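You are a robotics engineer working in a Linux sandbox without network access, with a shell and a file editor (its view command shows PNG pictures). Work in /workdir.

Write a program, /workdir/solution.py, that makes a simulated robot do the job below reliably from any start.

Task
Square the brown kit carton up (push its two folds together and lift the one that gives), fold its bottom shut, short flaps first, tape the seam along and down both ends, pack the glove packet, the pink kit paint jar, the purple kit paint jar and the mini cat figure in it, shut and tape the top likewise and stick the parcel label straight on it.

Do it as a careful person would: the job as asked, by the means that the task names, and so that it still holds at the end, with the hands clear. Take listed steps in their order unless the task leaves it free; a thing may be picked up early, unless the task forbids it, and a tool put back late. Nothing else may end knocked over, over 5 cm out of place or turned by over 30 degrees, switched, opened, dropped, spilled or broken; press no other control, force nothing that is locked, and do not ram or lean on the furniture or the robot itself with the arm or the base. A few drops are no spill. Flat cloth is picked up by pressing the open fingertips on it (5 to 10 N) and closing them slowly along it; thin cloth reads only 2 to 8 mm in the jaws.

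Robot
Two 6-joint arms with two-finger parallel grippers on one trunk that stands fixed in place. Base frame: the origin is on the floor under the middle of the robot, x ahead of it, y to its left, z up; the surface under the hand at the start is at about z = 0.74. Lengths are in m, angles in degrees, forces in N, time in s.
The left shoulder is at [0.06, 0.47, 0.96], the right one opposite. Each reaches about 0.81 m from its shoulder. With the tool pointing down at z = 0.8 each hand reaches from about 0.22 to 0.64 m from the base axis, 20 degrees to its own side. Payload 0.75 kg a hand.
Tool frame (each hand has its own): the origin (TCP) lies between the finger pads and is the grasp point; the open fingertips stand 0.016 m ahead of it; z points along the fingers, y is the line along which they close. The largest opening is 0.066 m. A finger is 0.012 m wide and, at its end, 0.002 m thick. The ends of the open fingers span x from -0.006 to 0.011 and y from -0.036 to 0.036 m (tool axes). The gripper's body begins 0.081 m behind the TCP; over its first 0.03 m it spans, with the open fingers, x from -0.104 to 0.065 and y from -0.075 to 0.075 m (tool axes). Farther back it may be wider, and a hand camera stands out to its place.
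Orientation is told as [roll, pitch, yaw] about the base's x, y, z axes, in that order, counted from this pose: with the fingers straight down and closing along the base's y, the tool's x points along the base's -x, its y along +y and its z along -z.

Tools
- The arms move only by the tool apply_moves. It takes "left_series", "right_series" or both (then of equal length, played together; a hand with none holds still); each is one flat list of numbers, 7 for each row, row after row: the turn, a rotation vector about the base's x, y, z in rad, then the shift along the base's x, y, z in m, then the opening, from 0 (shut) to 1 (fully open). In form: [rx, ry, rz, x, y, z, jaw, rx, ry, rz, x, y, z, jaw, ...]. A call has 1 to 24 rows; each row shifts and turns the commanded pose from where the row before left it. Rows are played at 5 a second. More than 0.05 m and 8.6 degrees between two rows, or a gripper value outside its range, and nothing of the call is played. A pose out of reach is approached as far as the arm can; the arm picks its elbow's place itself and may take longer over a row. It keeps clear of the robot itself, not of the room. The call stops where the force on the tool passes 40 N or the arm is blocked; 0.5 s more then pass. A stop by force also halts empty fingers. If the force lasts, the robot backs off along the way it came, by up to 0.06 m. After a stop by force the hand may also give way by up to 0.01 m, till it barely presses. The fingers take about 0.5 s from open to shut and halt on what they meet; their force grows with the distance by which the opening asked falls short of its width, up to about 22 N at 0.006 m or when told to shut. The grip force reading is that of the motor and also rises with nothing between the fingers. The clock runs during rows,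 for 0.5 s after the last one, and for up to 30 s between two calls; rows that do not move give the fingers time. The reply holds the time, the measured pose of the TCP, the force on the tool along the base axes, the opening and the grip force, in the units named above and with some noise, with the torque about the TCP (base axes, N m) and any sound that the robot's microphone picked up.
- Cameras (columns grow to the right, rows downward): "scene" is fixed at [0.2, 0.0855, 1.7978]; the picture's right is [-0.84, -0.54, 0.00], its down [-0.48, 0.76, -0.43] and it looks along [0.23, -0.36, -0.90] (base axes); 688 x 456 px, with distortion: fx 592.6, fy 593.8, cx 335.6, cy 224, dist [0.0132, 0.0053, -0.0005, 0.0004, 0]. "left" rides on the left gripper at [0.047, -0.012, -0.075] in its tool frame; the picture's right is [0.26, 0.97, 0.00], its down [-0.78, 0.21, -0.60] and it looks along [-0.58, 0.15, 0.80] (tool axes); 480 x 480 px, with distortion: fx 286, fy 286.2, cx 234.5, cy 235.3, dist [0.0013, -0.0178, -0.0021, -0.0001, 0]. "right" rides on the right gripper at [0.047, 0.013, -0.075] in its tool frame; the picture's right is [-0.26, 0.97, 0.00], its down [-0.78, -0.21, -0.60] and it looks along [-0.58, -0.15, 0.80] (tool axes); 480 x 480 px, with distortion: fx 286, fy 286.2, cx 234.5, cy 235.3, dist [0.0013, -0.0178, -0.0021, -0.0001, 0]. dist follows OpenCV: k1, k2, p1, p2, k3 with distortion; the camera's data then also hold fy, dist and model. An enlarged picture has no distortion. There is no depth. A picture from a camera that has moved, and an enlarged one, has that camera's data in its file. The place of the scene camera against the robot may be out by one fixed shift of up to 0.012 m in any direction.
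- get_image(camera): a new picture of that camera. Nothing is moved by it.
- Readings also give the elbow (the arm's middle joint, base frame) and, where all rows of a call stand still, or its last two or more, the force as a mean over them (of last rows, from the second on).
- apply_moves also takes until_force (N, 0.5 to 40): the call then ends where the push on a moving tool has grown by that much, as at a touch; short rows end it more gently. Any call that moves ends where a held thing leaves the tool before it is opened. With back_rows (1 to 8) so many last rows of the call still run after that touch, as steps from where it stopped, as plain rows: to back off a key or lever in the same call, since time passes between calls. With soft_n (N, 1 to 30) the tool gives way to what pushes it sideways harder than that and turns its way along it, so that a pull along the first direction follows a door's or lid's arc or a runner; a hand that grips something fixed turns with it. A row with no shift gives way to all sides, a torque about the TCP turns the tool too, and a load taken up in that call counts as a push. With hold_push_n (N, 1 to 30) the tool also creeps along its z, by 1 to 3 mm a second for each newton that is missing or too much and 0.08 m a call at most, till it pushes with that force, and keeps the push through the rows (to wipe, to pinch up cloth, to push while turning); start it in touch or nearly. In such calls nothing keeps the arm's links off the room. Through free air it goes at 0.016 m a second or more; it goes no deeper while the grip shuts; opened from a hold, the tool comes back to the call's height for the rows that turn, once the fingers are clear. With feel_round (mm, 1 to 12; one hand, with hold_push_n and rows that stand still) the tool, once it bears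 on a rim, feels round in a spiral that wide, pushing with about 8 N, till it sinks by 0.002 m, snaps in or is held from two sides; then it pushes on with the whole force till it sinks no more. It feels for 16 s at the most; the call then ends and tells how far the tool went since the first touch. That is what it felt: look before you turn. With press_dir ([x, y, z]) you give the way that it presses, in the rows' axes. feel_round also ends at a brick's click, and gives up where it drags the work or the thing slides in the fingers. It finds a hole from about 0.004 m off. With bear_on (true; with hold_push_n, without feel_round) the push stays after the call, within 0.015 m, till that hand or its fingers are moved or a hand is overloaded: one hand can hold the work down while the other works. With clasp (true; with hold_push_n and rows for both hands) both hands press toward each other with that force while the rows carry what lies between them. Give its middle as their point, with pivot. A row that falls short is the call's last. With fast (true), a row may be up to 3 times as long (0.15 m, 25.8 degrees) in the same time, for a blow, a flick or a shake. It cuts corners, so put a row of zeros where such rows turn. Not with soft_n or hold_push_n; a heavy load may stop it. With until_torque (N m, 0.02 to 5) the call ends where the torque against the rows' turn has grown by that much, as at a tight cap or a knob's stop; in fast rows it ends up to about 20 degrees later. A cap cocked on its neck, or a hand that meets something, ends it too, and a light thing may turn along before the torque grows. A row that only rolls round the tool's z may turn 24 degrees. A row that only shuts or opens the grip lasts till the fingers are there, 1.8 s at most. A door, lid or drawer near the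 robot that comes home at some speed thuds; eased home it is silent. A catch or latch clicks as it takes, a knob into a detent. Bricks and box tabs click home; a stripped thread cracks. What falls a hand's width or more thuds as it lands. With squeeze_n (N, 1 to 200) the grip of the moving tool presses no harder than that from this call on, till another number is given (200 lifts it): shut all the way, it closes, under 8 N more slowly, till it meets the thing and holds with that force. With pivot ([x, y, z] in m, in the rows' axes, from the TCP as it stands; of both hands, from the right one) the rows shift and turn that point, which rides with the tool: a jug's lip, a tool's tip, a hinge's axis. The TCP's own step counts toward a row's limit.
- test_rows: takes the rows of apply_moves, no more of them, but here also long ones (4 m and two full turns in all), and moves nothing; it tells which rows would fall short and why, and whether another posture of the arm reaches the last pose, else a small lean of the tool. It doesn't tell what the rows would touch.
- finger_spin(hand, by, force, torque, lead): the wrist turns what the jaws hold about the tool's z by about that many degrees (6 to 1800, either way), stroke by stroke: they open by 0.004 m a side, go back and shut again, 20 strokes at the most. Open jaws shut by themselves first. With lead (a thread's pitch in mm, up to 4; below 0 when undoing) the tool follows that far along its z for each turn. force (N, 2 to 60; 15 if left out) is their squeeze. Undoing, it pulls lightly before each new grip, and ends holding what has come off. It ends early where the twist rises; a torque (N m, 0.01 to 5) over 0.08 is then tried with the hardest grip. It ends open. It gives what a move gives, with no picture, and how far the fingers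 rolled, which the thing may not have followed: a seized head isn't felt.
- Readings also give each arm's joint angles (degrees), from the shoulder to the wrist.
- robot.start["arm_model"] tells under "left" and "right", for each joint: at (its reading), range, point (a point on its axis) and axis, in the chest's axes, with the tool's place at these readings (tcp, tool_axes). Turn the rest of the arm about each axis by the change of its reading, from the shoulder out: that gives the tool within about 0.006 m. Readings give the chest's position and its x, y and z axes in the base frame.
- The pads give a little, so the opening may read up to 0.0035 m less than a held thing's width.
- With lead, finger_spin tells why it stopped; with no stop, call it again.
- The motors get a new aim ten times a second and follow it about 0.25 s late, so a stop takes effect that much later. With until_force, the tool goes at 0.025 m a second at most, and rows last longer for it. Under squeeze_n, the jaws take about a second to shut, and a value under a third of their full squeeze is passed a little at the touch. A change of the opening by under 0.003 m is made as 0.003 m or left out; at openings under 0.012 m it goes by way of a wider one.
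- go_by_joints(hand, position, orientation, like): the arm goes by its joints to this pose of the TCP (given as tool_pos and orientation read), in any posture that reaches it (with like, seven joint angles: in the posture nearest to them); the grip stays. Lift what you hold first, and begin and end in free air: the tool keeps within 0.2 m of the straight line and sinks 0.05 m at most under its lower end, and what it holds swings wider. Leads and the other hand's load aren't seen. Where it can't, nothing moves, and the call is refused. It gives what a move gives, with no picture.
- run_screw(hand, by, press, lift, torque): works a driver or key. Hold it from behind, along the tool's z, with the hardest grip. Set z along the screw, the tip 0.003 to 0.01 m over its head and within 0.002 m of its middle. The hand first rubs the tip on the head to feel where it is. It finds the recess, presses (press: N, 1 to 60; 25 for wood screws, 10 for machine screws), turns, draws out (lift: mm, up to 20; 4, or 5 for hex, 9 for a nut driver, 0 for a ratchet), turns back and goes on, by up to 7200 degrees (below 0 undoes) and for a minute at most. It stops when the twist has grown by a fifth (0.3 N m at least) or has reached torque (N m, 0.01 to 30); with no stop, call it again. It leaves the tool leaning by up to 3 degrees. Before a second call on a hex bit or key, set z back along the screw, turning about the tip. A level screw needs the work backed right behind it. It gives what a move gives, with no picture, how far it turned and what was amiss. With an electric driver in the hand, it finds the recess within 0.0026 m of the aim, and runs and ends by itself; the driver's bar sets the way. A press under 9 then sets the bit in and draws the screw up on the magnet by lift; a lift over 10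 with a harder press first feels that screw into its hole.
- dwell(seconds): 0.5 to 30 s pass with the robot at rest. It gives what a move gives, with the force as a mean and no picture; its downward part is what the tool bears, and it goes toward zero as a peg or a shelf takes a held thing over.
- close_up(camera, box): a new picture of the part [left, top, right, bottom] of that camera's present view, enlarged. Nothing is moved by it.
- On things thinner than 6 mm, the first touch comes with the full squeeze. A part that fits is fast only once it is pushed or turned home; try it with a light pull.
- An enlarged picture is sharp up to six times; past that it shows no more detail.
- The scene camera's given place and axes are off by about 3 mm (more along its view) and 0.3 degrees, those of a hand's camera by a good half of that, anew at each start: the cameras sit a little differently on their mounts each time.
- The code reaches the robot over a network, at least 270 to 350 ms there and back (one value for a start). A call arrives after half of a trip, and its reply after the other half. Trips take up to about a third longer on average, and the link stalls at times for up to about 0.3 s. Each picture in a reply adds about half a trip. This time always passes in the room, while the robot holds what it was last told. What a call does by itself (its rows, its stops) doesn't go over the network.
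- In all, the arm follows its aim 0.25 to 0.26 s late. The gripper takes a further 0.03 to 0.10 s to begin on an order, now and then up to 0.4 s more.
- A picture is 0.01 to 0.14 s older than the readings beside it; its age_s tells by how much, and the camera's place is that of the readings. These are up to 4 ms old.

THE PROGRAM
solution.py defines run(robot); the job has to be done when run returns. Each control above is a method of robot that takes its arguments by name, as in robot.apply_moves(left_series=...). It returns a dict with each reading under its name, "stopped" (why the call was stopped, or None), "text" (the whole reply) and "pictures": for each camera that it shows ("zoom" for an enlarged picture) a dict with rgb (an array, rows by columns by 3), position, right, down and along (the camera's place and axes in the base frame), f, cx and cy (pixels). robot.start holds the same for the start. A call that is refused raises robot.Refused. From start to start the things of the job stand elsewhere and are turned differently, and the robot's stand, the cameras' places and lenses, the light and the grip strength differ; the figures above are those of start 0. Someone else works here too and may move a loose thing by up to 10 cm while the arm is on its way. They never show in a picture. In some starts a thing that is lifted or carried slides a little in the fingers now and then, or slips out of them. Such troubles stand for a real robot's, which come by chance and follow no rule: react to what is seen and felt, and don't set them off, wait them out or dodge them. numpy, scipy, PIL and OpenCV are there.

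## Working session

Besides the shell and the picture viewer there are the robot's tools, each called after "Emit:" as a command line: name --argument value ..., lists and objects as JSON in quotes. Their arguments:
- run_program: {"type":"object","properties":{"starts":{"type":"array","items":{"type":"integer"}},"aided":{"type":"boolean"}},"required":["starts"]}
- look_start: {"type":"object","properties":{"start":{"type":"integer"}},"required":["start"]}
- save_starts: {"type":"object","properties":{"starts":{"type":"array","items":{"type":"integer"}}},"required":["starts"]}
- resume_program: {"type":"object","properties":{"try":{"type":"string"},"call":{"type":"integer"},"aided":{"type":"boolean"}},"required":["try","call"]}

Start 0 reads:
t: 0.0
left_tool_pos: [0.3507, 0.0476, 0.974]
left_orientation: [0.7, 0.5, -0.2]
left_wrist_force: [0.0, -1.3, 1.3]
left_wrist_torque: [0.05, 0.04, 0.0]
left_grip_width: 0.0659
left_finger_force: 0.0
left_joint angles: [55.5, 33.6, 0.0, 56.9, 0.0, 90.3, 55.3]
left_elbow: [0.182, 0.292, 1.177]
right_tool_pos: [0.3494, -0.2302, 1.083]
right_orientation: [-0.4, 0.5, 0.1]
right_wrist_force: [0.2, 0.7, -0.4]
right_wrist_torque: [0.0, 0.02, 0.0]
right_grip_width: 0.0659
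right_finger_force: 0.1
right_joint angles: [39.6, 3.8, 0.0, 80.9, 0.0, 95.9, 39.5]
right_elbow: [0.1209, -0.4191, 1.2549]
chest position: [-0.0002, 0.0, 0.96]
chest axes: [[1.0, -0.0002, 0.0], [0.0002, 1.0, 0.0], [0.0, 0.0, 1.0]]
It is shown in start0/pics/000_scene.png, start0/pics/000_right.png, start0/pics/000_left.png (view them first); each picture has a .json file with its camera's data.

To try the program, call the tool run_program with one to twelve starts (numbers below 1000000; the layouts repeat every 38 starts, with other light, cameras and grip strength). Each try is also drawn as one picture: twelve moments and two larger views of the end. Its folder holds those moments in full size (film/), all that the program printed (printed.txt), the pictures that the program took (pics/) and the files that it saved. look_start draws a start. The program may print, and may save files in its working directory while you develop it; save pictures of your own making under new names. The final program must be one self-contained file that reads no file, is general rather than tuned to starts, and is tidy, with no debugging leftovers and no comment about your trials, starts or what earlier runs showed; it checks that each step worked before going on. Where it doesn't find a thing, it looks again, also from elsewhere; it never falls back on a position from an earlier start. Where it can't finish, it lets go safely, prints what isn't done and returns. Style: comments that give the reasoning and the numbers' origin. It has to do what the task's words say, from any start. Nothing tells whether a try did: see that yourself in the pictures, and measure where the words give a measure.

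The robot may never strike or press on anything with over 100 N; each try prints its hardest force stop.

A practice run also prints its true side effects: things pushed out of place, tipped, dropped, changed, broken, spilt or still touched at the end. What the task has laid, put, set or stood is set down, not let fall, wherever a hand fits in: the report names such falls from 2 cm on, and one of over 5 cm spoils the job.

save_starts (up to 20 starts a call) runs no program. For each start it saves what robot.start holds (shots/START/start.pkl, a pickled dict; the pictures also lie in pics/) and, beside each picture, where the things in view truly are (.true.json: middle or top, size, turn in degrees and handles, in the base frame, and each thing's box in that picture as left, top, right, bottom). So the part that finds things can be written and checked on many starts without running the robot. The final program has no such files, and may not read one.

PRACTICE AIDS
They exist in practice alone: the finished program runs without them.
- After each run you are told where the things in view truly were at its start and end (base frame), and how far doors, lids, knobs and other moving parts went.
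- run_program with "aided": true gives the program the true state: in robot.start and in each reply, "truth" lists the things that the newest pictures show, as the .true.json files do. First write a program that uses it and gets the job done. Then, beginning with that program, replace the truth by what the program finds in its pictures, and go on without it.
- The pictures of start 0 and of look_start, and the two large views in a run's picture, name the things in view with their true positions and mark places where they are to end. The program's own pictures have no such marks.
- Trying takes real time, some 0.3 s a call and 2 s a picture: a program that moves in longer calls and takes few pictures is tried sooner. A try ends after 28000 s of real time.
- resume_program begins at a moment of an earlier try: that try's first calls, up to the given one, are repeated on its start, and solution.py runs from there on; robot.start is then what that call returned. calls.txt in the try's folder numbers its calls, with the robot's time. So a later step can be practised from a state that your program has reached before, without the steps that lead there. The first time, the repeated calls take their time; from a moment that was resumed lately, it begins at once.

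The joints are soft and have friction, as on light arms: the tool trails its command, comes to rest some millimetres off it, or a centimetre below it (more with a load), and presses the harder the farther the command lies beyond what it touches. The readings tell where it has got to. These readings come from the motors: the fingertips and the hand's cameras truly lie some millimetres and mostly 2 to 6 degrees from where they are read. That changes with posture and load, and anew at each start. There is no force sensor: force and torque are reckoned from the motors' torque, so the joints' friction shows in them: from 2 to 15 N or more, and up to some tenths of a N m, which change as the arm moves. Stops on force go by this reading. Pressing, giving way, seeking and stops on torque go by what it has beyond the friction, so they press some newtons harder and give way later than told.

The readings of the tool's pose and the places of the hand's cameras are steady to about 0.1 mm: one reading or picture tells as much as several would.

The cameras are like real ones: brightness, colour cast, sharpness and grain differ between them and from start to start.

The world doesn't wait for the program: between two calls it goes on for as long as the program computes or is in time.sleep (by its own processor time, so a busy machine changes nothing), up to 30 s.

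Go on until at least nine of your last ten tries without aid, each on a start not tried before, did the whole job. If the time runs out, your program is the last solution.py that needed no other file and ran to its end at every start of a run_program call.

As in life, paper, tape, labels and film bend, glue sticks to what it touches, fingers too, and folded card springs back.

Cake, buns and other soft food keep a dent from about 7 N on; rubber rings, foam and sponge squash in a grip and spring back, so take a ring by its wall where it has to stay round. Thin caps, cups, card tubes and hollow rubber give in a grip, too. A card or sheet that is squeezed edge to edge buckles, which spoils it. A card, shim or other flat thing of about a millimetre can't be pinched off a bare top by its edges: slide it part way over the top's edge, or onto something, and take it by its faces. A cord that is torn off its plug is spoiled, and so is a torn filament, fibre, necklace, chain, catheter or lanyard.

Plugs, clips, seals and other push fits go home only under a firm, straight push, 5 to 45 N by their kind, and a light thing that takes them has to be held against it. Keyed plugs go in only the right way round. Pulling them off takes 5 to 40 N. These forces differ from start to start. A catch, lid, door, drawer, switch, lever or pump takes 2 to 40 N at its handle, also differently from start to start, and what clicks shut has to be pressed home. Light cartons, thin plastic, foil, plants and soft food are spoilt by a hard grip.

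```bash
cd /workdir; ls -laR . | head -50; cat start0/pics/*.json; nproc; free -g; python3 -c "import cv2, scipy, numpy; print(cv2.__version__, scipy.__version__, numpy.__version__)"
```

```text
.:
total 16
drwxr-xr-x  4 agent agent 4096 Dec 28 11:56 .
drwxr-xr-x 22 root  root  4096 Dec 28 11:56 ..
drwxr-xr-x  2 agent agent 4096 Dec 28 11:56 pics
drwxr-xr-x  3 agent agent 4096 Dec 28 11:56 start0

./pics:
total 8
drwxr-xr-x 2 agent agent 4096 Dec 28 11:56 .
drwxr-xr-x 4 agent agent 4096 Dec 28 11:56 ..

./start0:
total 12
drwxr-xr-x 3 agent agent 4096 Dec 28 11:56 .
drwxr-xr-x 4 agent agent 4096 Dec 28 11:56 ..
drwxr-xr-x 2 agent agent 4096 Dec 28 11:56 pics

./start0/pics:
total 1124
drwxr-xr-x 2 agent agent   4096 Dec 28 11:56 .
drwxr-xr-x 3 agent agent   4096 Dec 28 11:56 ..
-rw-r--r-- 1 agent agent    277 Jan  1  1970 000_left.json
-rw-r--r-- 1 agent agent 340122 Jan  1  1970 000_left.png
-rw-r--r-- 1 agent agent    279 Jan  1  1970 000_right.json
-rw-r--r-- 1 agent agent 325713 Jan  1  1970 000_right.png
-rw-r--r-- 1 agent agent    273 Jan  1  1970 000_scene.json
-rw-r--r-- 1 agent agent 456312 Jan  1  1970 000_scene.png
{"position": [0.3037, 0.0341, 1.0492], "right": [-0.2535, 0.9672, 0.014], "down": [0.7817, 0.1963, 0.5919], "along": [0.5698, 0.1609, -0.8058], "f": 286.0, "cx": 234.5, "cy": 235.3, "fy": 286.2, "dist": [0.0013, -0.0178, -0.0021, -0.0001, 0], "model": "radial", "age_s": 0.054}{"position": [0.3031, -0.2171, 1.158], "right": [0.2551, 0.9669, -0.0088], "down": [0.7818, -0.2008, 0.5904], "along": [0.5691, -0.1575, -0.807], "f": 286.0, "cx": 234.5, "cy": 235.3, "fy": 286.2, "dist": [0.0013, -0.0178, -0.0021, -0.0001, 0], "model": "radial", "age_s": 0.039}{"position": [0.2, 0.0855, 1.7978], "right": [-0.8447, -0.5352, 0.0], "down": [-0.4838, 0.7636, -0.4275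], "along": [0.2288, -0.3611, -0.904], "f": 592.6, "cx": 335.6, "cy": 224.0, "fy": 593.8, "dist": [0.0132, 0.0053, -0.0005, 0.0004, 0], "model": "radial", "age_s": 0.052}2
               total        used        free      shared  buff/cache   available
Mem:               3           0           3           0           0           3
Swap:              0           0           0
4.12.0 1.16.1 2.3.5
```

View /workdir/start0/pics/000_scene.png

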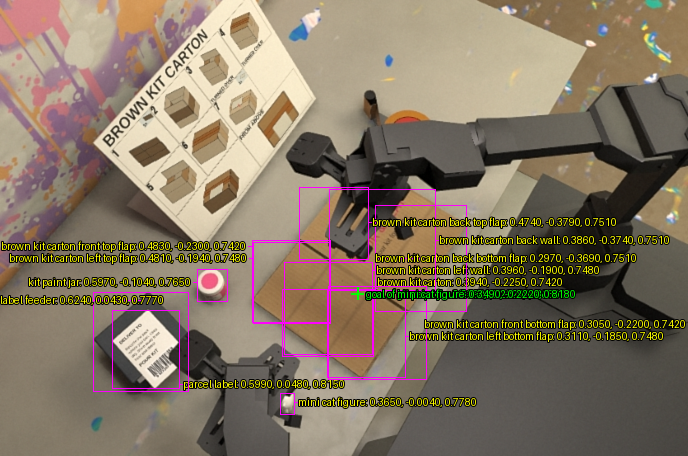

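View /workdir/start0/pics/000_left.png

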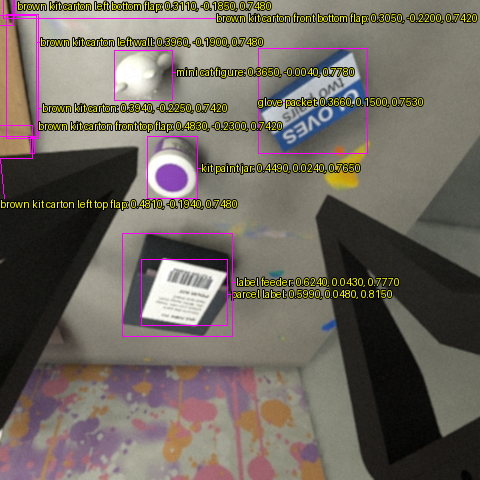

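View /workdir/start0/pics/000_right.png

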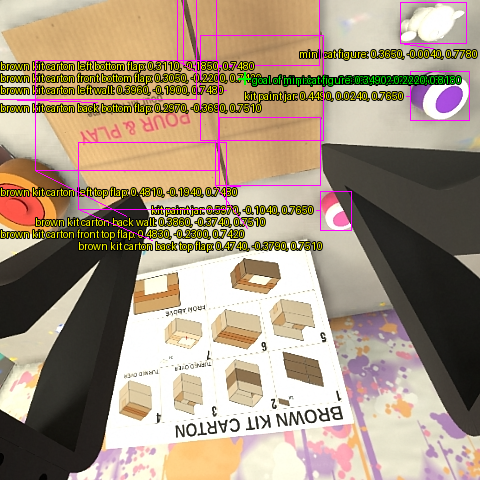

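Emit:
save_starts --starts '[0,1,2,3,4,5,6,7,8,9,10,11,12,13,14,15,16,17,18,19]'

```text
shots/0: start.pkl, pics/000_scene.true.json, pics/000_right.true.json, pics/000_left.true.json
shots/1: start.pkl, pics/000_scene.true.json, pics/000_right.true.json, pics/000_left.true.json
shots/2: start.pkl, pics/000_scene.true.json, pics/000_right.true.json, pics/000_left.true.json
shots/3: start.pkl, pics/000_scene.true.json, pics/000_right.true.json, pics/000_left.true.json
shots/4: start.pkl, pics/000_scene.true.json, pics/000_right.true.json, pics/000_left.true.json
shots/5: start.pkl, pics/000_scene.true.json, pics/000_right.true.json, pics/000_left.true.json
shots/6: start.pkl, pics/000_scene.true.json, pics/000_right.true.json, pics/000_left.true.json
shots/7: start.pkl, pics/000_scene.true.json, pics/000_right.true.json, pics/000_left.true.json
shots/8: start.pkl, pics/000_scene.true.json, pics/000_right.true.json, pics/000_left.true.json
shots/9: start.pkl, pics/000_scene.true.json, pics/000_right.true.json, pics/000_left.true.json
shots/10: start.pkl, pics/000_scene.true.json, pics/000_right.true.json, pics/000_left.true.json
shots/11: start.pkl, pics/000_scene.true.json, pics/000_right.true.json, pics/000_left.true.json
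shots/12: start.pkl, pics/000_scene.true.json, pics/000_right.true.json, pics/000_left.true.json
shots/13: start.pkl, pics/000_scene.true.json, pics/000_right.true.json, pics/000_left.true.json
shots/14: start.pkl, pics/000_scene.true.json, pics/000_right.true.json, pics/000_left.true.json
shots/15: start.pkl, pics/000_scene.true.json, pics/000_right.true.json, pics/000_left.true.json
shots/16: start.pkl, pics/000_scene.true.json, pics/000_right.true.json, pics/000_left.true.json
shots/17: start.pkl, pics/000_scene.true.json, pics/000_right.true.json, pics/000_left.true.json
shots/18: start.pkl, pics/000_scene.true.json, pics/000_right.true.json, pics/000_left.true.json
shots/19: start.pkl, pics/000_scene.true.json, pics/000_right.true.json, pics/000_left.true.json
```

Emit:
look_start --start 1

```text
t: 0.0
left_tool_pos: [0.2806, 0.0723, 1.0473]
left_orientation: [0.6, 0.3, -0.1]
left_wrist_force: [-0.7, 0.7, 0.0]
left_wrist_torque: [0.02, -0.04, -0.04]
left_grip_width: 0.066
left_finger_force: 0.2
left_joint angles: [61.0, 19.9, 0.0, 65.2, 0.1, 95.5, 60.9]
left_elbow: [0.137, 0.3319, 1.2221]
right_tool_pos: [0.3416, -0.2419, 1.0907]
right_orientation: [-0.4, 0.4, -0.1]
right_wrist_force: [-0.5, -0.3, 0.8]
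right_wrist_torque: [-0.03, 0.02, -0.03]
right_grip_width: 0.066
right_finger_force: 0.1
right_joint angles: [39.0, 1.4, 0.0, 82.5, 0.0, 96.8, 39.0]
right_elbow: [0.1119, -0.4279, 1.259]
chest position: [-0.0001, 0.0001, 0.96]
chest axes: [[1.0, -0.0002, 0.0], [0.0002, 1.0, 0.0], [0.0, 0.0, 1.0]]
pictures: runs/002_start1/pics/000_scene.png, runs/002_start1/pics/000_right.png, runs/002_start1/pics/000_left.png
```

```bash
cd /workdir; ls shots/0 shots/0/pics; python3 -c "
import json
for c in ['scene','left','right']:
    d=json.load(open(f'shots/0/pics/000_{c}.true.json'))
    print(c, type(d))
    for t in (d if isinstance(d,list) else d.get('things',d)): print(t)
"; python3 -c "
import pickle
d=pickle.load(open('shots/0/start.pkl','rb'))
for k,v in d.items():
    if k=='pictures': print({c:list(p.keys()) for c,p in v.items()})
    else: print(k,v)
"
```

```text
shots/0:
pics
start.pkl

shots/0/pics:
000_left.json
000_left.png
000_left.true.json
000_right.json
000_right.png
000_right.true.json
000_scene.json
000_scene.png
000_scene.true.json
scene <class 'dict'>
{'name': 'brown kit carton', 'centre': [0.394, -0.225, 0.742], 'size': [0.22, 0.101, 0.004], 'yaw': -93.0, 'tilt': 0, 'foot_top_z': [0.74, 0.743], 'box': [282, 289, 373, 356]}
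{'name': 'glove packet', 'centre': [0.366, 0.15, 0.753], 'size': [0.09, 0.048, 0.026], 'yaw': -45.0, 'tilt': 0, 'foot_top_z': [0.74, 0.766]}
{'name': 'brown kit carton inside', 'top': [0.349, -0.222, 0.818], 'size': [0.208, 0.138], 'yaw': -93.0}
{'name': 'kit paint jar', 'centre': [0.597, -0.104, 0.765], 'size': [0.048, 0.048, 0.05], 'yaw': -164.0, 'tilt': 0, 'foot_top_z': [0.74, 0.79], 'box': [197, 269, 227, 301]}
{'name': 'kit paint jar', 'centre': [0.449, 0.024, 0.765], 'size': [0.048, 0.048, 0.05], 'yaw': -121.0, 'tilt': 0, 'foot_top_z': [0.74, 0.79]}
{'name': 'mini cat figure', 'centre': [0.365, -0.004, 0.778], 'size': [0.048, 0.031, 0.077], 'yaw': 121.0, 'tilt': 0, 'foot_top_z': [0.74, 0.817], 'box': [280, 393, 294, 414]}
{'name': 'parcel label', 'centre': [0.599, 0.048, 0.815], 'size': [0.076, 0.114, 0.0], 'yaw': -102.0, 'tilt': 0, 'foot_top_z': [0.814, 0.816], 'box': [112, 310, 179, 388]}
{'name': 'brown kit carton left bottom flap', 'centre': [0.311, -0.185, 0.748], 'handles': [[0.28, -0.207, 0.749]], 'moves': 'turns', 'axis': [-0.06, -1.0, 0.03], 'pivot': [0.349, -0.187, 0.748], 'now': 0.0, 'shut_open': [90.0, 0.0], 'box': [327, 290, 405, 377]}
{'name': 'brown kit carton left wall', 'centre': [0.396, -0.19, 0.748], 'moves': 'turns', 'axis': [-1.0, 0.06, 0.0], 'pivot': [0.392, -0.265, 0.749], 'now': 2.0, 'shut_open': [90.0, 0.0], 'box': [284, 262, 372, 354]}
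{'name': 'label feeder', 'centre': [0.624, 0.043, 0.777], 'size': [0.12, 0.118, 0.075], 'yaw': -102.0, 'tilt': 0, 'foot_top_z': [0.74, 0.815], 'box': [93, 292, 188, 391]}
{'name': 'brown kit carton front bottom flap', 'centre': [0.305, -0.22, 0.742], 'handles': [[0.278, -0.182, 0.742]], 'moves': 'turns', 'axis': [0.06, 1.0, 0.0], 'pivot': [0.343, -0.222, 0.742], 'now': 0.0, 'shut_open': [90.0, 0.0], 'box': [328, 286, 426, 379]}
{'name': 'brown kit carton left top flap', 'centre': [0.481, -0.194, 0.748], 'handles': [[0.51, -0.196, 0.748]], 'moves': 'turns', 'axis': [0.06, 1.0, -0.03], 'pivot': [0.443, -0.192, 0.748], 'now': 0.0, 'shut_open': [90.0, 0.0], 'box': [253, 242, 330, 323]}
{'name': 'brown kit carton back bottom flap', 'centre': [0.297, -0.369, 0.751], 'handles': [[0.265, -0.403, 0.751]], 'moves': 'turns', 'axis': [-0.06, -1.0, 0.0], 'pivot': [0.335, -0.372, 0.751], 'now': 0.0, 'shut_open': [90.0, 0.0], 'box': [375, 205, 466, 311]}
{'name': 'brown kit carton back wall', 'centre': [0.386, -0.374, 0.751], 'moves': 'turns', 'axis': [-1.0, 0.06, 0.0], 'pivot': [0.379, -0.484, 0.749], 'now': 178.0, 'shut_open': [90.0, 0.0], 'box': [329, 189, 435, 290]}
{'name': 'brown kit carton front top flap', 'centre': [0.483, -0.23, 0.742], 'handles': [[0.512, -0.231, 0.742]], 'moves': 'turns', 'axis': [-0.06, -1.0, 0.0], 'pivot': [0.445, -0.228, 0.742], 'now': 0.0, 'shut_open': [90.0, 0.0], 'box': [252, 240, 330, 322]}
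{'name': 'brown kit carton back top flap', 'centre': [0.474, -0.379, 0.751], 'handles': [[0.504, -0.381, 0.751]], 'moves': 'turns', 'axis': [0.06, 1.0, 0.0], 'pivot': [0.436, -0.377, 0.751], 'now': 0.0, 'shut_open': [90.0, 0.0], 'box': [299, 187, 368, 259]}
left <class 'dict'>
{'name': 'brown kit carton', 'centre': [0.394, -0.225, 0.742], 'size': [0.22, 0.101, 0.004], 'yaw': -93.0, 'tilt': 0, 'foot_top_z': [0.74, 0.743], 'box': [6, 14, 38, 138]}
{'name': 'glove packet', 'centre': [0.366, 0.15, 0.753], 'size': [0.09, 0.048, 0.026], 'yaw': -45.0, 'tilt': 0, 'foot_top_z': [0.74, 0.766], 'box': [258, 48, 367, 153]}
{'name': 'brown kit carton inside', 'top': [0.349, -0.222, 0.818], 'size': [0.208, 0.138], 'yaw': -93.0}
{'name': 'kit paint jar', 'centre': [0.597, -0.104, 0.765], 'size': [0.048, 0.048, 0.05], 'yaw': -164.0, 'tilt': 0, 'foot_top_z': [0.74, 0.79]}
{'name': 'kit paint jar', 'centre': [0.449, 0.024, 0.765], 'size': [0.048, 0.048, 0.05], 'yaw': -121.0, 'tilt': 0, 'foot_top_z': [0.74, 0.79], 'box': [147, 136, 197, 198]}
{'name': 'mini cat figure', 'centre': [0.365, -0.004, 0.778], 'size': [0.048, 0.031, 0.077], 'yaw': 121.0, 'tilt': 0, 'foot_top_z': [0.74, 0.817], 'box': [114, 50, 172, 100]}
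{'name': 'parcel label', 'centre': [0.599, 0.048, 0.815], 'size': [0.076, 0.114, 0.0], 'yaw': -102.0, 'tilt': 0, 'foot_top_z': [0.814, 0.816], 'box': [141, 259, 227, 325]}
{'name': 'brown kit carton left bottom flap', 'centre': [0.311, -0.185, 0.748], 'handles': [[0.28, -0.207, 0.749]], 'moves': 'turns', 'axis': [-0.06, -1.0, 0.03], 'pivot': [0.349, -0.187, 0.748], 'now': 0.0, 'shut_open': [90.0, 0.0], 'box': [-18, -18, 13, 25]}
{'name': 'brown kit carton left wall', 'centre': [0.396, -0.19, 0.748], 'moves': 'turns', 'axis': [-1.0, 0.06, 0.0], 'pivot': [0.392, -0.265, 0.749], 'now': 2.0, 'shut_open': [90.0, 0.0], 'box': [-22, 15, 36, 136]}
{'name': 'label feeder', 'centre': [0.624, 0.043, 0.777], 'size': [0.12, 0.118, 0.075], 'yaw': -102.0, 'tilt': 0, 'foot_top_z': [0.74, 0.815], 'box': [122, 233, 232, 336]}
{'name': 'brown kit carton front bottom flap', 'centre': [0.305, -0.22, 0.742], 'handles': [[0.278, -0.182, 0.742]], 'moves': 'turns', 'axis': [0.06, 1.0, 0.0], 'pivot': [0.343, -0.222, 0.742], 'now': 0.0, 'shut_open': [90.0, 0.0], 'box': [3, -18, 14, 18]}
{'name': 'brown kit carton left top flap', 'centre': [0.481, -0.194, 0.748], 'handles': [[0.51, -0.196, 0.748]], 'moves': 'turns', 'axis': [0.06, 1.0, -0.03], 'pivot': [0.443, -0.192, 0.748], 'now': 0.0, 'shut_open': [90.0, 0.0], 'box': [-23, 125, 32, 158]}
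{'name': 'brown kit carton back bottom flap', 'centre': [0.297, -0.369, 0.751], 'handles': [[0.265, -0.403, 0.751]], 'moves': 'turns', 'axis': [-0.06, -1.0, 0.0], 'pivot': [0.335, -0.372, 0.751], 'now': 0.0, 'shut_open': [90.0, 0.0]}
{'name': 'brown kit carton back wall', 'centre': [0.386, -0.374, 0.751], 'moves': 'turns', 'axis': [-1.0, 0.06, 0.0], 'pivot': [0.379, -0.484, 0.749], 'now': 178.0, 'shut_open': [90.0, 0.0]}
{'name': 'brown kit carton front top flap', 'centre': [0.483, -0.23, 0.742], 'handles': [[0.512, -0.231, 0.742]], 'moves': 'turns', 'axis': [-0.06, -1.0, 0.0], 'pivot': [0.445, -0.228, 0.742], 'now': 0.0, 'shut_open': [90.0, 0.0], 'box': [30, 137, 34, 153]}
{'name': 'brown kit carton back top flap', 'centre': [0.474, -0.379, 0.751], 'handles': [[0.504, -0.381, 0.751]], 'moves': 'turns', 'axis': [0.06, 1.0, 0.0], 'pivot': [0.436, -0.377, 0.751], 'now': 0.0, 'shut_open': [90.0, 0.0]}
right <class 'dict'>
{'name': 'brown kit carton', 'centre': [0.394, -0.225, 0.742], 'size': [0.22, 0.101, 0.004], 'yaw': -93.0, 'tilt': 0, 'foot_top_z': [0.74, 0.743]}
{'name': 'glove packet', 'centre': [0.366, 0.15, 0.753], 'size': [0.09, 0.048, 0.026], 'yaw': -45.0, 'tilt': 0, 'foot_top_z': [0.74, 0.766]}
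{'name': 'brown kit carton inside', 'top': [0.349, -0.222, 0.818], 'size': [0.208, 0.138], 'yaw': -93.0}
{'name': 'kit paint jar', 'centre': [0.597, -0.104, 0.765], 'size': [0.048, 0.048, 0.05], 'yaw': -164.0, 'tilt': 0, 'foot_top_z': [0.74, 0.79], 'box': [320, 191, 351, 230]}
{'name': 'kit paint jar', 'centre': [0.449, 0.024, 0.765], 'size': [0.048, 0.048, 0.05], 'yaw': -121.0, 'tilt': 0, 'foot_top_z': [0.74, 0.79], 'box': [410, 71, 469, 120]}
{'name': 'mini cat figure', 'centre': [0.365, -0.004, 0.778], 'size': [0.048, 0.031, 0.077], 'yaw': 121.0, 'tilt': 0, 'foot_top_z': [0.74, 0.817], 'box': [400, 2, 466, 43]}
{'name': 'parcel label', 'centre': [0.599, 0.048, 0.815], 'size': [0.076, 0.114, 0.0], 'yaw': -102.0, 'tilt': 0, 'foot_top_z': [0.814, 0.816]}
{'name': 'brown kit carton left bottom flap', 'centre': [0.311, -0.185, 0.748], 'handles': [[0.28, -0.207, 0.749]], 'moves': 'turns', 'axis': [-0.06, -1.0, 0.03], 'pivot': [0.349, -0.187, 0.748], 'now': 0.0, 'shut_open': [90.0, 0.0], 'box': [183, -24, 319, 65]}
{'name': 'brown kit carton left wall', 'centre': [0.396, -0.19, 0.748], 'moves': 'turns', 'axis': [-1.0, 0.06, 0.0], 'pivot': [0.392, -0.265, 0.749], 'now': 2.0, 'shut_open': [90.0, 0.0], 'box': [200, 35, 323, 140]}
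{'name': 'label feeder', 'centre': [0.624, 0.043, 0.777], 'size': [0.12, 0.118, 0.075], 'yaw': -102.0, 'tilt': 0, 'foot_top_z': [0.74, 0.815]}
{'name': 'brown kit carton front bottom flap', 'centre': [0.305, -0.22, 0.742], 'handles': [[0.278, -0.182, 0.742]], 'moves': 'turns', 'axis': [0.06, 1.0, 0.0], 'pivot': [0.343, -0.222, 0.742], 'now': 0.0, 'shut_open': [90.0, 0.0], 'box': [177, -24, 216, 60]}
{'name': 'brown kit carton left top flap', 'centre': [0.481, -0.194, 0.748], 'handles': [[0.51, -0.196, 0.748]], 'moves': 'turns', 'axis': [0.06, 1.0, -0.03], 'pivot': [0.443, -0.192, 0.748], 'now': 0.0, 'shut_open': [90.0, 0.0], 'box': [219, 117, 320, 185]}
{'name': 'brown kit carton back bottom flap', 'centre': [0.297, -0.369, 0.751], 'handles': [[0.265, -0.403, 0.751]], 'moves': 'turns', 'axis': [-0.06, -1.0, 0.0], 'pivot': [0.335, -0.372, 0.751], 'now': 0.0, 'shut_open': [90.0, 0.0], 'box': [-1, -18, 196, 99]}
{'name': 'brown kit carton back wall', 'centre': [0.386, -0.374, 0.751], 'moves': 'turns', 'axis': [-1.0, 0.06, 0.0], 'pivot': [0.379, -0.484, 0.749], 'now': 178.0, 'shut_open': [90.0, 0.0], 'box': [35, 60, 218, 170]}
{'name': 'brown kit carton front top flap', 'centre': [0.483, -0.23, 0.742], 'handles': [[0.512, -0.231, 0.742]], 'moves': 'turns', 'axis': [-0.06, -1.0, 0.0], 'pivot': [0.445, -0.228, 0.742], 'now': 0.0, 'shut_open': [90.0, 0.0], 'box': [215, 140, 320, 185]}
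{'name': 'brown kit carton back top flap', 'centre': [0.474, -0.379, 0.751], 'handles': [[0.504, -0.381, 0.751]], 'moves': 'turns', 'axis': [0.06, 1.0, 0.0], 'pivot': [0.436, -0.377, 0.751], 'now': 0.0, 'shut_open': [90.0, 0.0], 'box': [78, 142, 226, 209]}
stopped None
text t: 0.0
left_tool_pos: [0.3507, 0.0476, 0.974]
left_orientation: [0.7, 0.5, -0.2]
left_wrist_force: [0.0, -1.3, 1.3]
left_wrist_torque: [0.05, 0.04, 0.0]
left_grip_width: 0.0659
left_finger_force: 0.0
left_joint angles: [55.5, 33.6, 0.0, 56.9, 0.0, 90.3, 55.3]
left_elbow: [0.182, 0.292, 1.177]
right_tool_pos: [0.3494, -0.2302, 1.083]
right_orientation: [-0.4, 0.5, 0.1]
right_wrist_force: [0.2, 0.7, -0.4]
right_wrist_torque: [0.0, 0.02, 0.0]
right_grip_width: 0.0659
right_finger_force: 0.1
right_joint angles: [39.6, 3.8, 0.0, 80.9, 0.0, 95.9, 39.5]
right_elbow: [0.1209, -0.4191, 1.2549]
chest position: [-0.0002, 0.0, 0.96]
chest axes: [[1.0, -0.0002, 0.0], [0.0002, 1.0, 0.0], [0.0, 0.0, 1.0]]
t 0.0
left_tool_pos [0.3507, 0.0476, 0.974]
left_orientation [0.7, 0.5, -0.2]
left_wrist_force [0.0, -1.3, 1.3]
left_wrist_torque [0.05, 0.04, 0.0]
left_grip_width 0.0659
left_finger_force 0.0
left_joint angles [55.5, 33.6, 0.0, 56.9, 0.0, 90.3, 55.3]
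left_elbow [0.182, 0.292, 1.177]
right_tool_pos [0.3494, -0.2302, 1.083]
right_orientation [-0.4, 0.5, 0.1]
right_wrist_force [0.2, 0.7, -0.4]
right_wrist_torque [0.0, 0.02, 0.0]
right_grip_width 0.0659
right_finger_force 0.1
right_joint angles [39.6, 3.8, 0.0, 80.9, 0.0, 95.9, 39.5]
right_elbow [0.1209, -0.4191, 1.2549]
chest position [-0.0002, 0.0, 0.96]
chest axes [[1.0, -0.0002, 0.0], [0.0002, 1.0, 0.0], [0.0, 0.0, 1.0]]
{'scene': ['position', 'right', 'down', 'along', 'f', 'cx', 'cy', 'fy', 'dist', 'model', 'age_s', 'rgb'], 'right': ['position', 'right', 'down', 'along', 'f', 'cx', 'cy', 'fy', 'dist', 'model', 'age_s', 'rgb'], 'left': ['position', 'right', 'down', 'along', 'f', 'cx', 'cy', 'fy', 'dist', 'model', 'age_s', 'rgb']}
arm_model {'left': {'at': [55.46, 33.64, 0.0, 56.9, 0.03, 90.29, 55.27], 'range': [[-175.0, 175.0], [-104.0, 70.0], [0.0, 0.0], [2.0, 178.0], [-175.0, 175.0], [-105.0, 126.0], [-175.0, 175.0]], 'point': [[0.06, 0.47, -0.0481], [0.06, 0.47, 0.0], [0.06, 0.47, 0.0], [0.1823, 0.2923, 0.2168], [0.2957, 0.1275, 0.2149], [0.3524, 0.0452, 0.2139], [0.3515, 0.0464, 0.1092]], 'axis': [[0.0, 0.0, -1.0], [0.8237, 0.567, 0.0], [0.0, 0.0, 0.0], [0.8237, 0.567, 0.0], [-0.567, 0.8237, 0.0095], [0.8237, 0.567, -0.0006], [0.0088, -0.0117, 0.9999]], 'slides': [False, False, False, False, False, False, False], 'tcp': [0.3508, 0.0475, 0.0142], 'tool_axes': [[-1.0, 0.0025, 0.008], [0.0026, 0.9999, 0.0117], [-0.008, 0.0117, -0.9999]]}, 'right': {'at': [39.62, 3.84, 0.0, 80.91, 0.04, 95.92, 39.51], 'range': [[-175.0, 175.0], [-104.0, 70.0], [0.0, 0.0], [2.0, 178.0], [-175.0, 175.0], [-105.0, 126.0], [-175.0, 175.0]], 'point': [[0.06, -0.47, -0.048], [0.06, -0.47, 0.0], [0.06, -0.47, 0.0], [0.1213, -0.4193, 0.2953], [0.2747, -0.2923, 0.3136], [0.3514, -0.2288, 0.3228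], [0.3504, -0.2295, 0.218]], 'axis': [[0.0, 0.0, 1.0], [-0.6377, 0.7703, 0.0], [0.0, 0.0, 0.0], [-0.6377, 0.7703, 0.0], [0.7671, 0.635, 0.0915], [-0.6377, 0.7703, 0.0006], [-0.0094, -0.007, -0.9999]], 'slides': [False, False, False, False, False, False, False], 'tcp': [0.3496, -0.2302, 0.123], 'tool_axes': [[-1.0, -0.0011, 0.0086], [-0.0012, 1.0, -0.007], [-0.0086, -0.007, -0.9999]]}}
```

View /workdir/runs/002_start1/pics/000_scene.png

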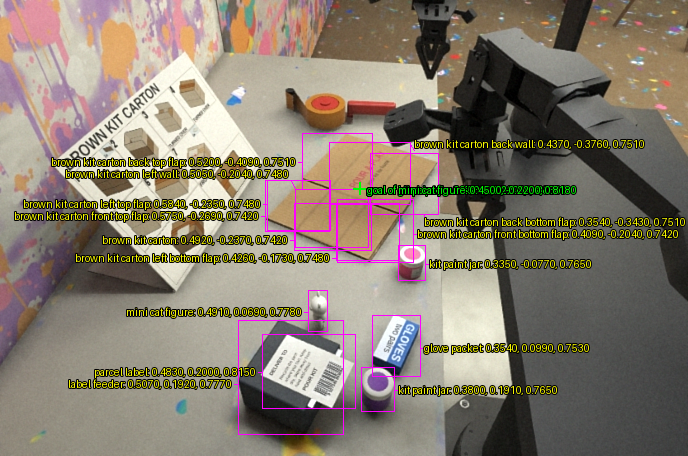

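Emit:
save_starts --starts '[20,21,22,23,24,25,26,27,28,29,30,31,32,33,34,35,36,37]'

```text
shots/20: start.pkl, pics/000_scene.true.json, pics/000_right.true.json, pics/000_left.true.json
shots/21: start.pkl, pics/000_scene.true.json, pics/000_right.true.json, pics/000_left.true.json
shots/22: start.pkl, pics/000_scene.true.json, pics/000_right.true.json, pics/000_left.true.json
shots/23: start.pkl, pics/000_scene.true.json, pics/000_right.true.json, pics/000_left.true.json
shots/24: start.pkl, pics/000_scene.true.json, pics/000_right.true.json, pics/000_left.true.json
shots/25: start.pkl, pics/000_scene.true.json, pics/000_right.true.json, pics/000_left.true.json
shots/26: start.pkl, pics/000_scene.true.json, pics/000_right.true.json, pics/000_left.true.json
shots/27: start.pkl, pics/000_scene.true.json, pics/000_right.true.json, pics/000_left.true.json
shots/28: start.pkl, pics/000_scene.true.json, pics/000_right.true.json, pics/000_left.true.json
shots/29: start.pkl, pics/000_scene.true.json, pics/000_right.true.json, pics/000_left.true.json
shots/30: start.pkl, pics/000_scene.true.json, pics/000_right.true.json, pics/000_left.true.json
shots/31: start.pkl, pics/000_scene.true.json, pics/000_right.true.json, pics/000_left.true.json
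shots/32: start.pkl, pics/000_scene.true.json, pics/000_right.true.json, pics/000_left.true.json
shots/33: start.pkl, pics/000_scene.true.json, pics/000_right.true.json, pics/000_left.true.json
shots/34: start.pkl, pics/000_scene.true.json, pics/000_right.true.json, pics/000_left.true.json
shots/35: start.pkl, pics/000_scene.true.json, pics/000_right.true.json, pics/000_left.true.json
shots/36: start.pkl, pics/000_scene.true.json, pics/000_right.true.json, pics/000_left.true.json
shots/37: start.pkl, pics/000_scene.true.json, pics/000_right.true.json, pics/000_left.true.json
```

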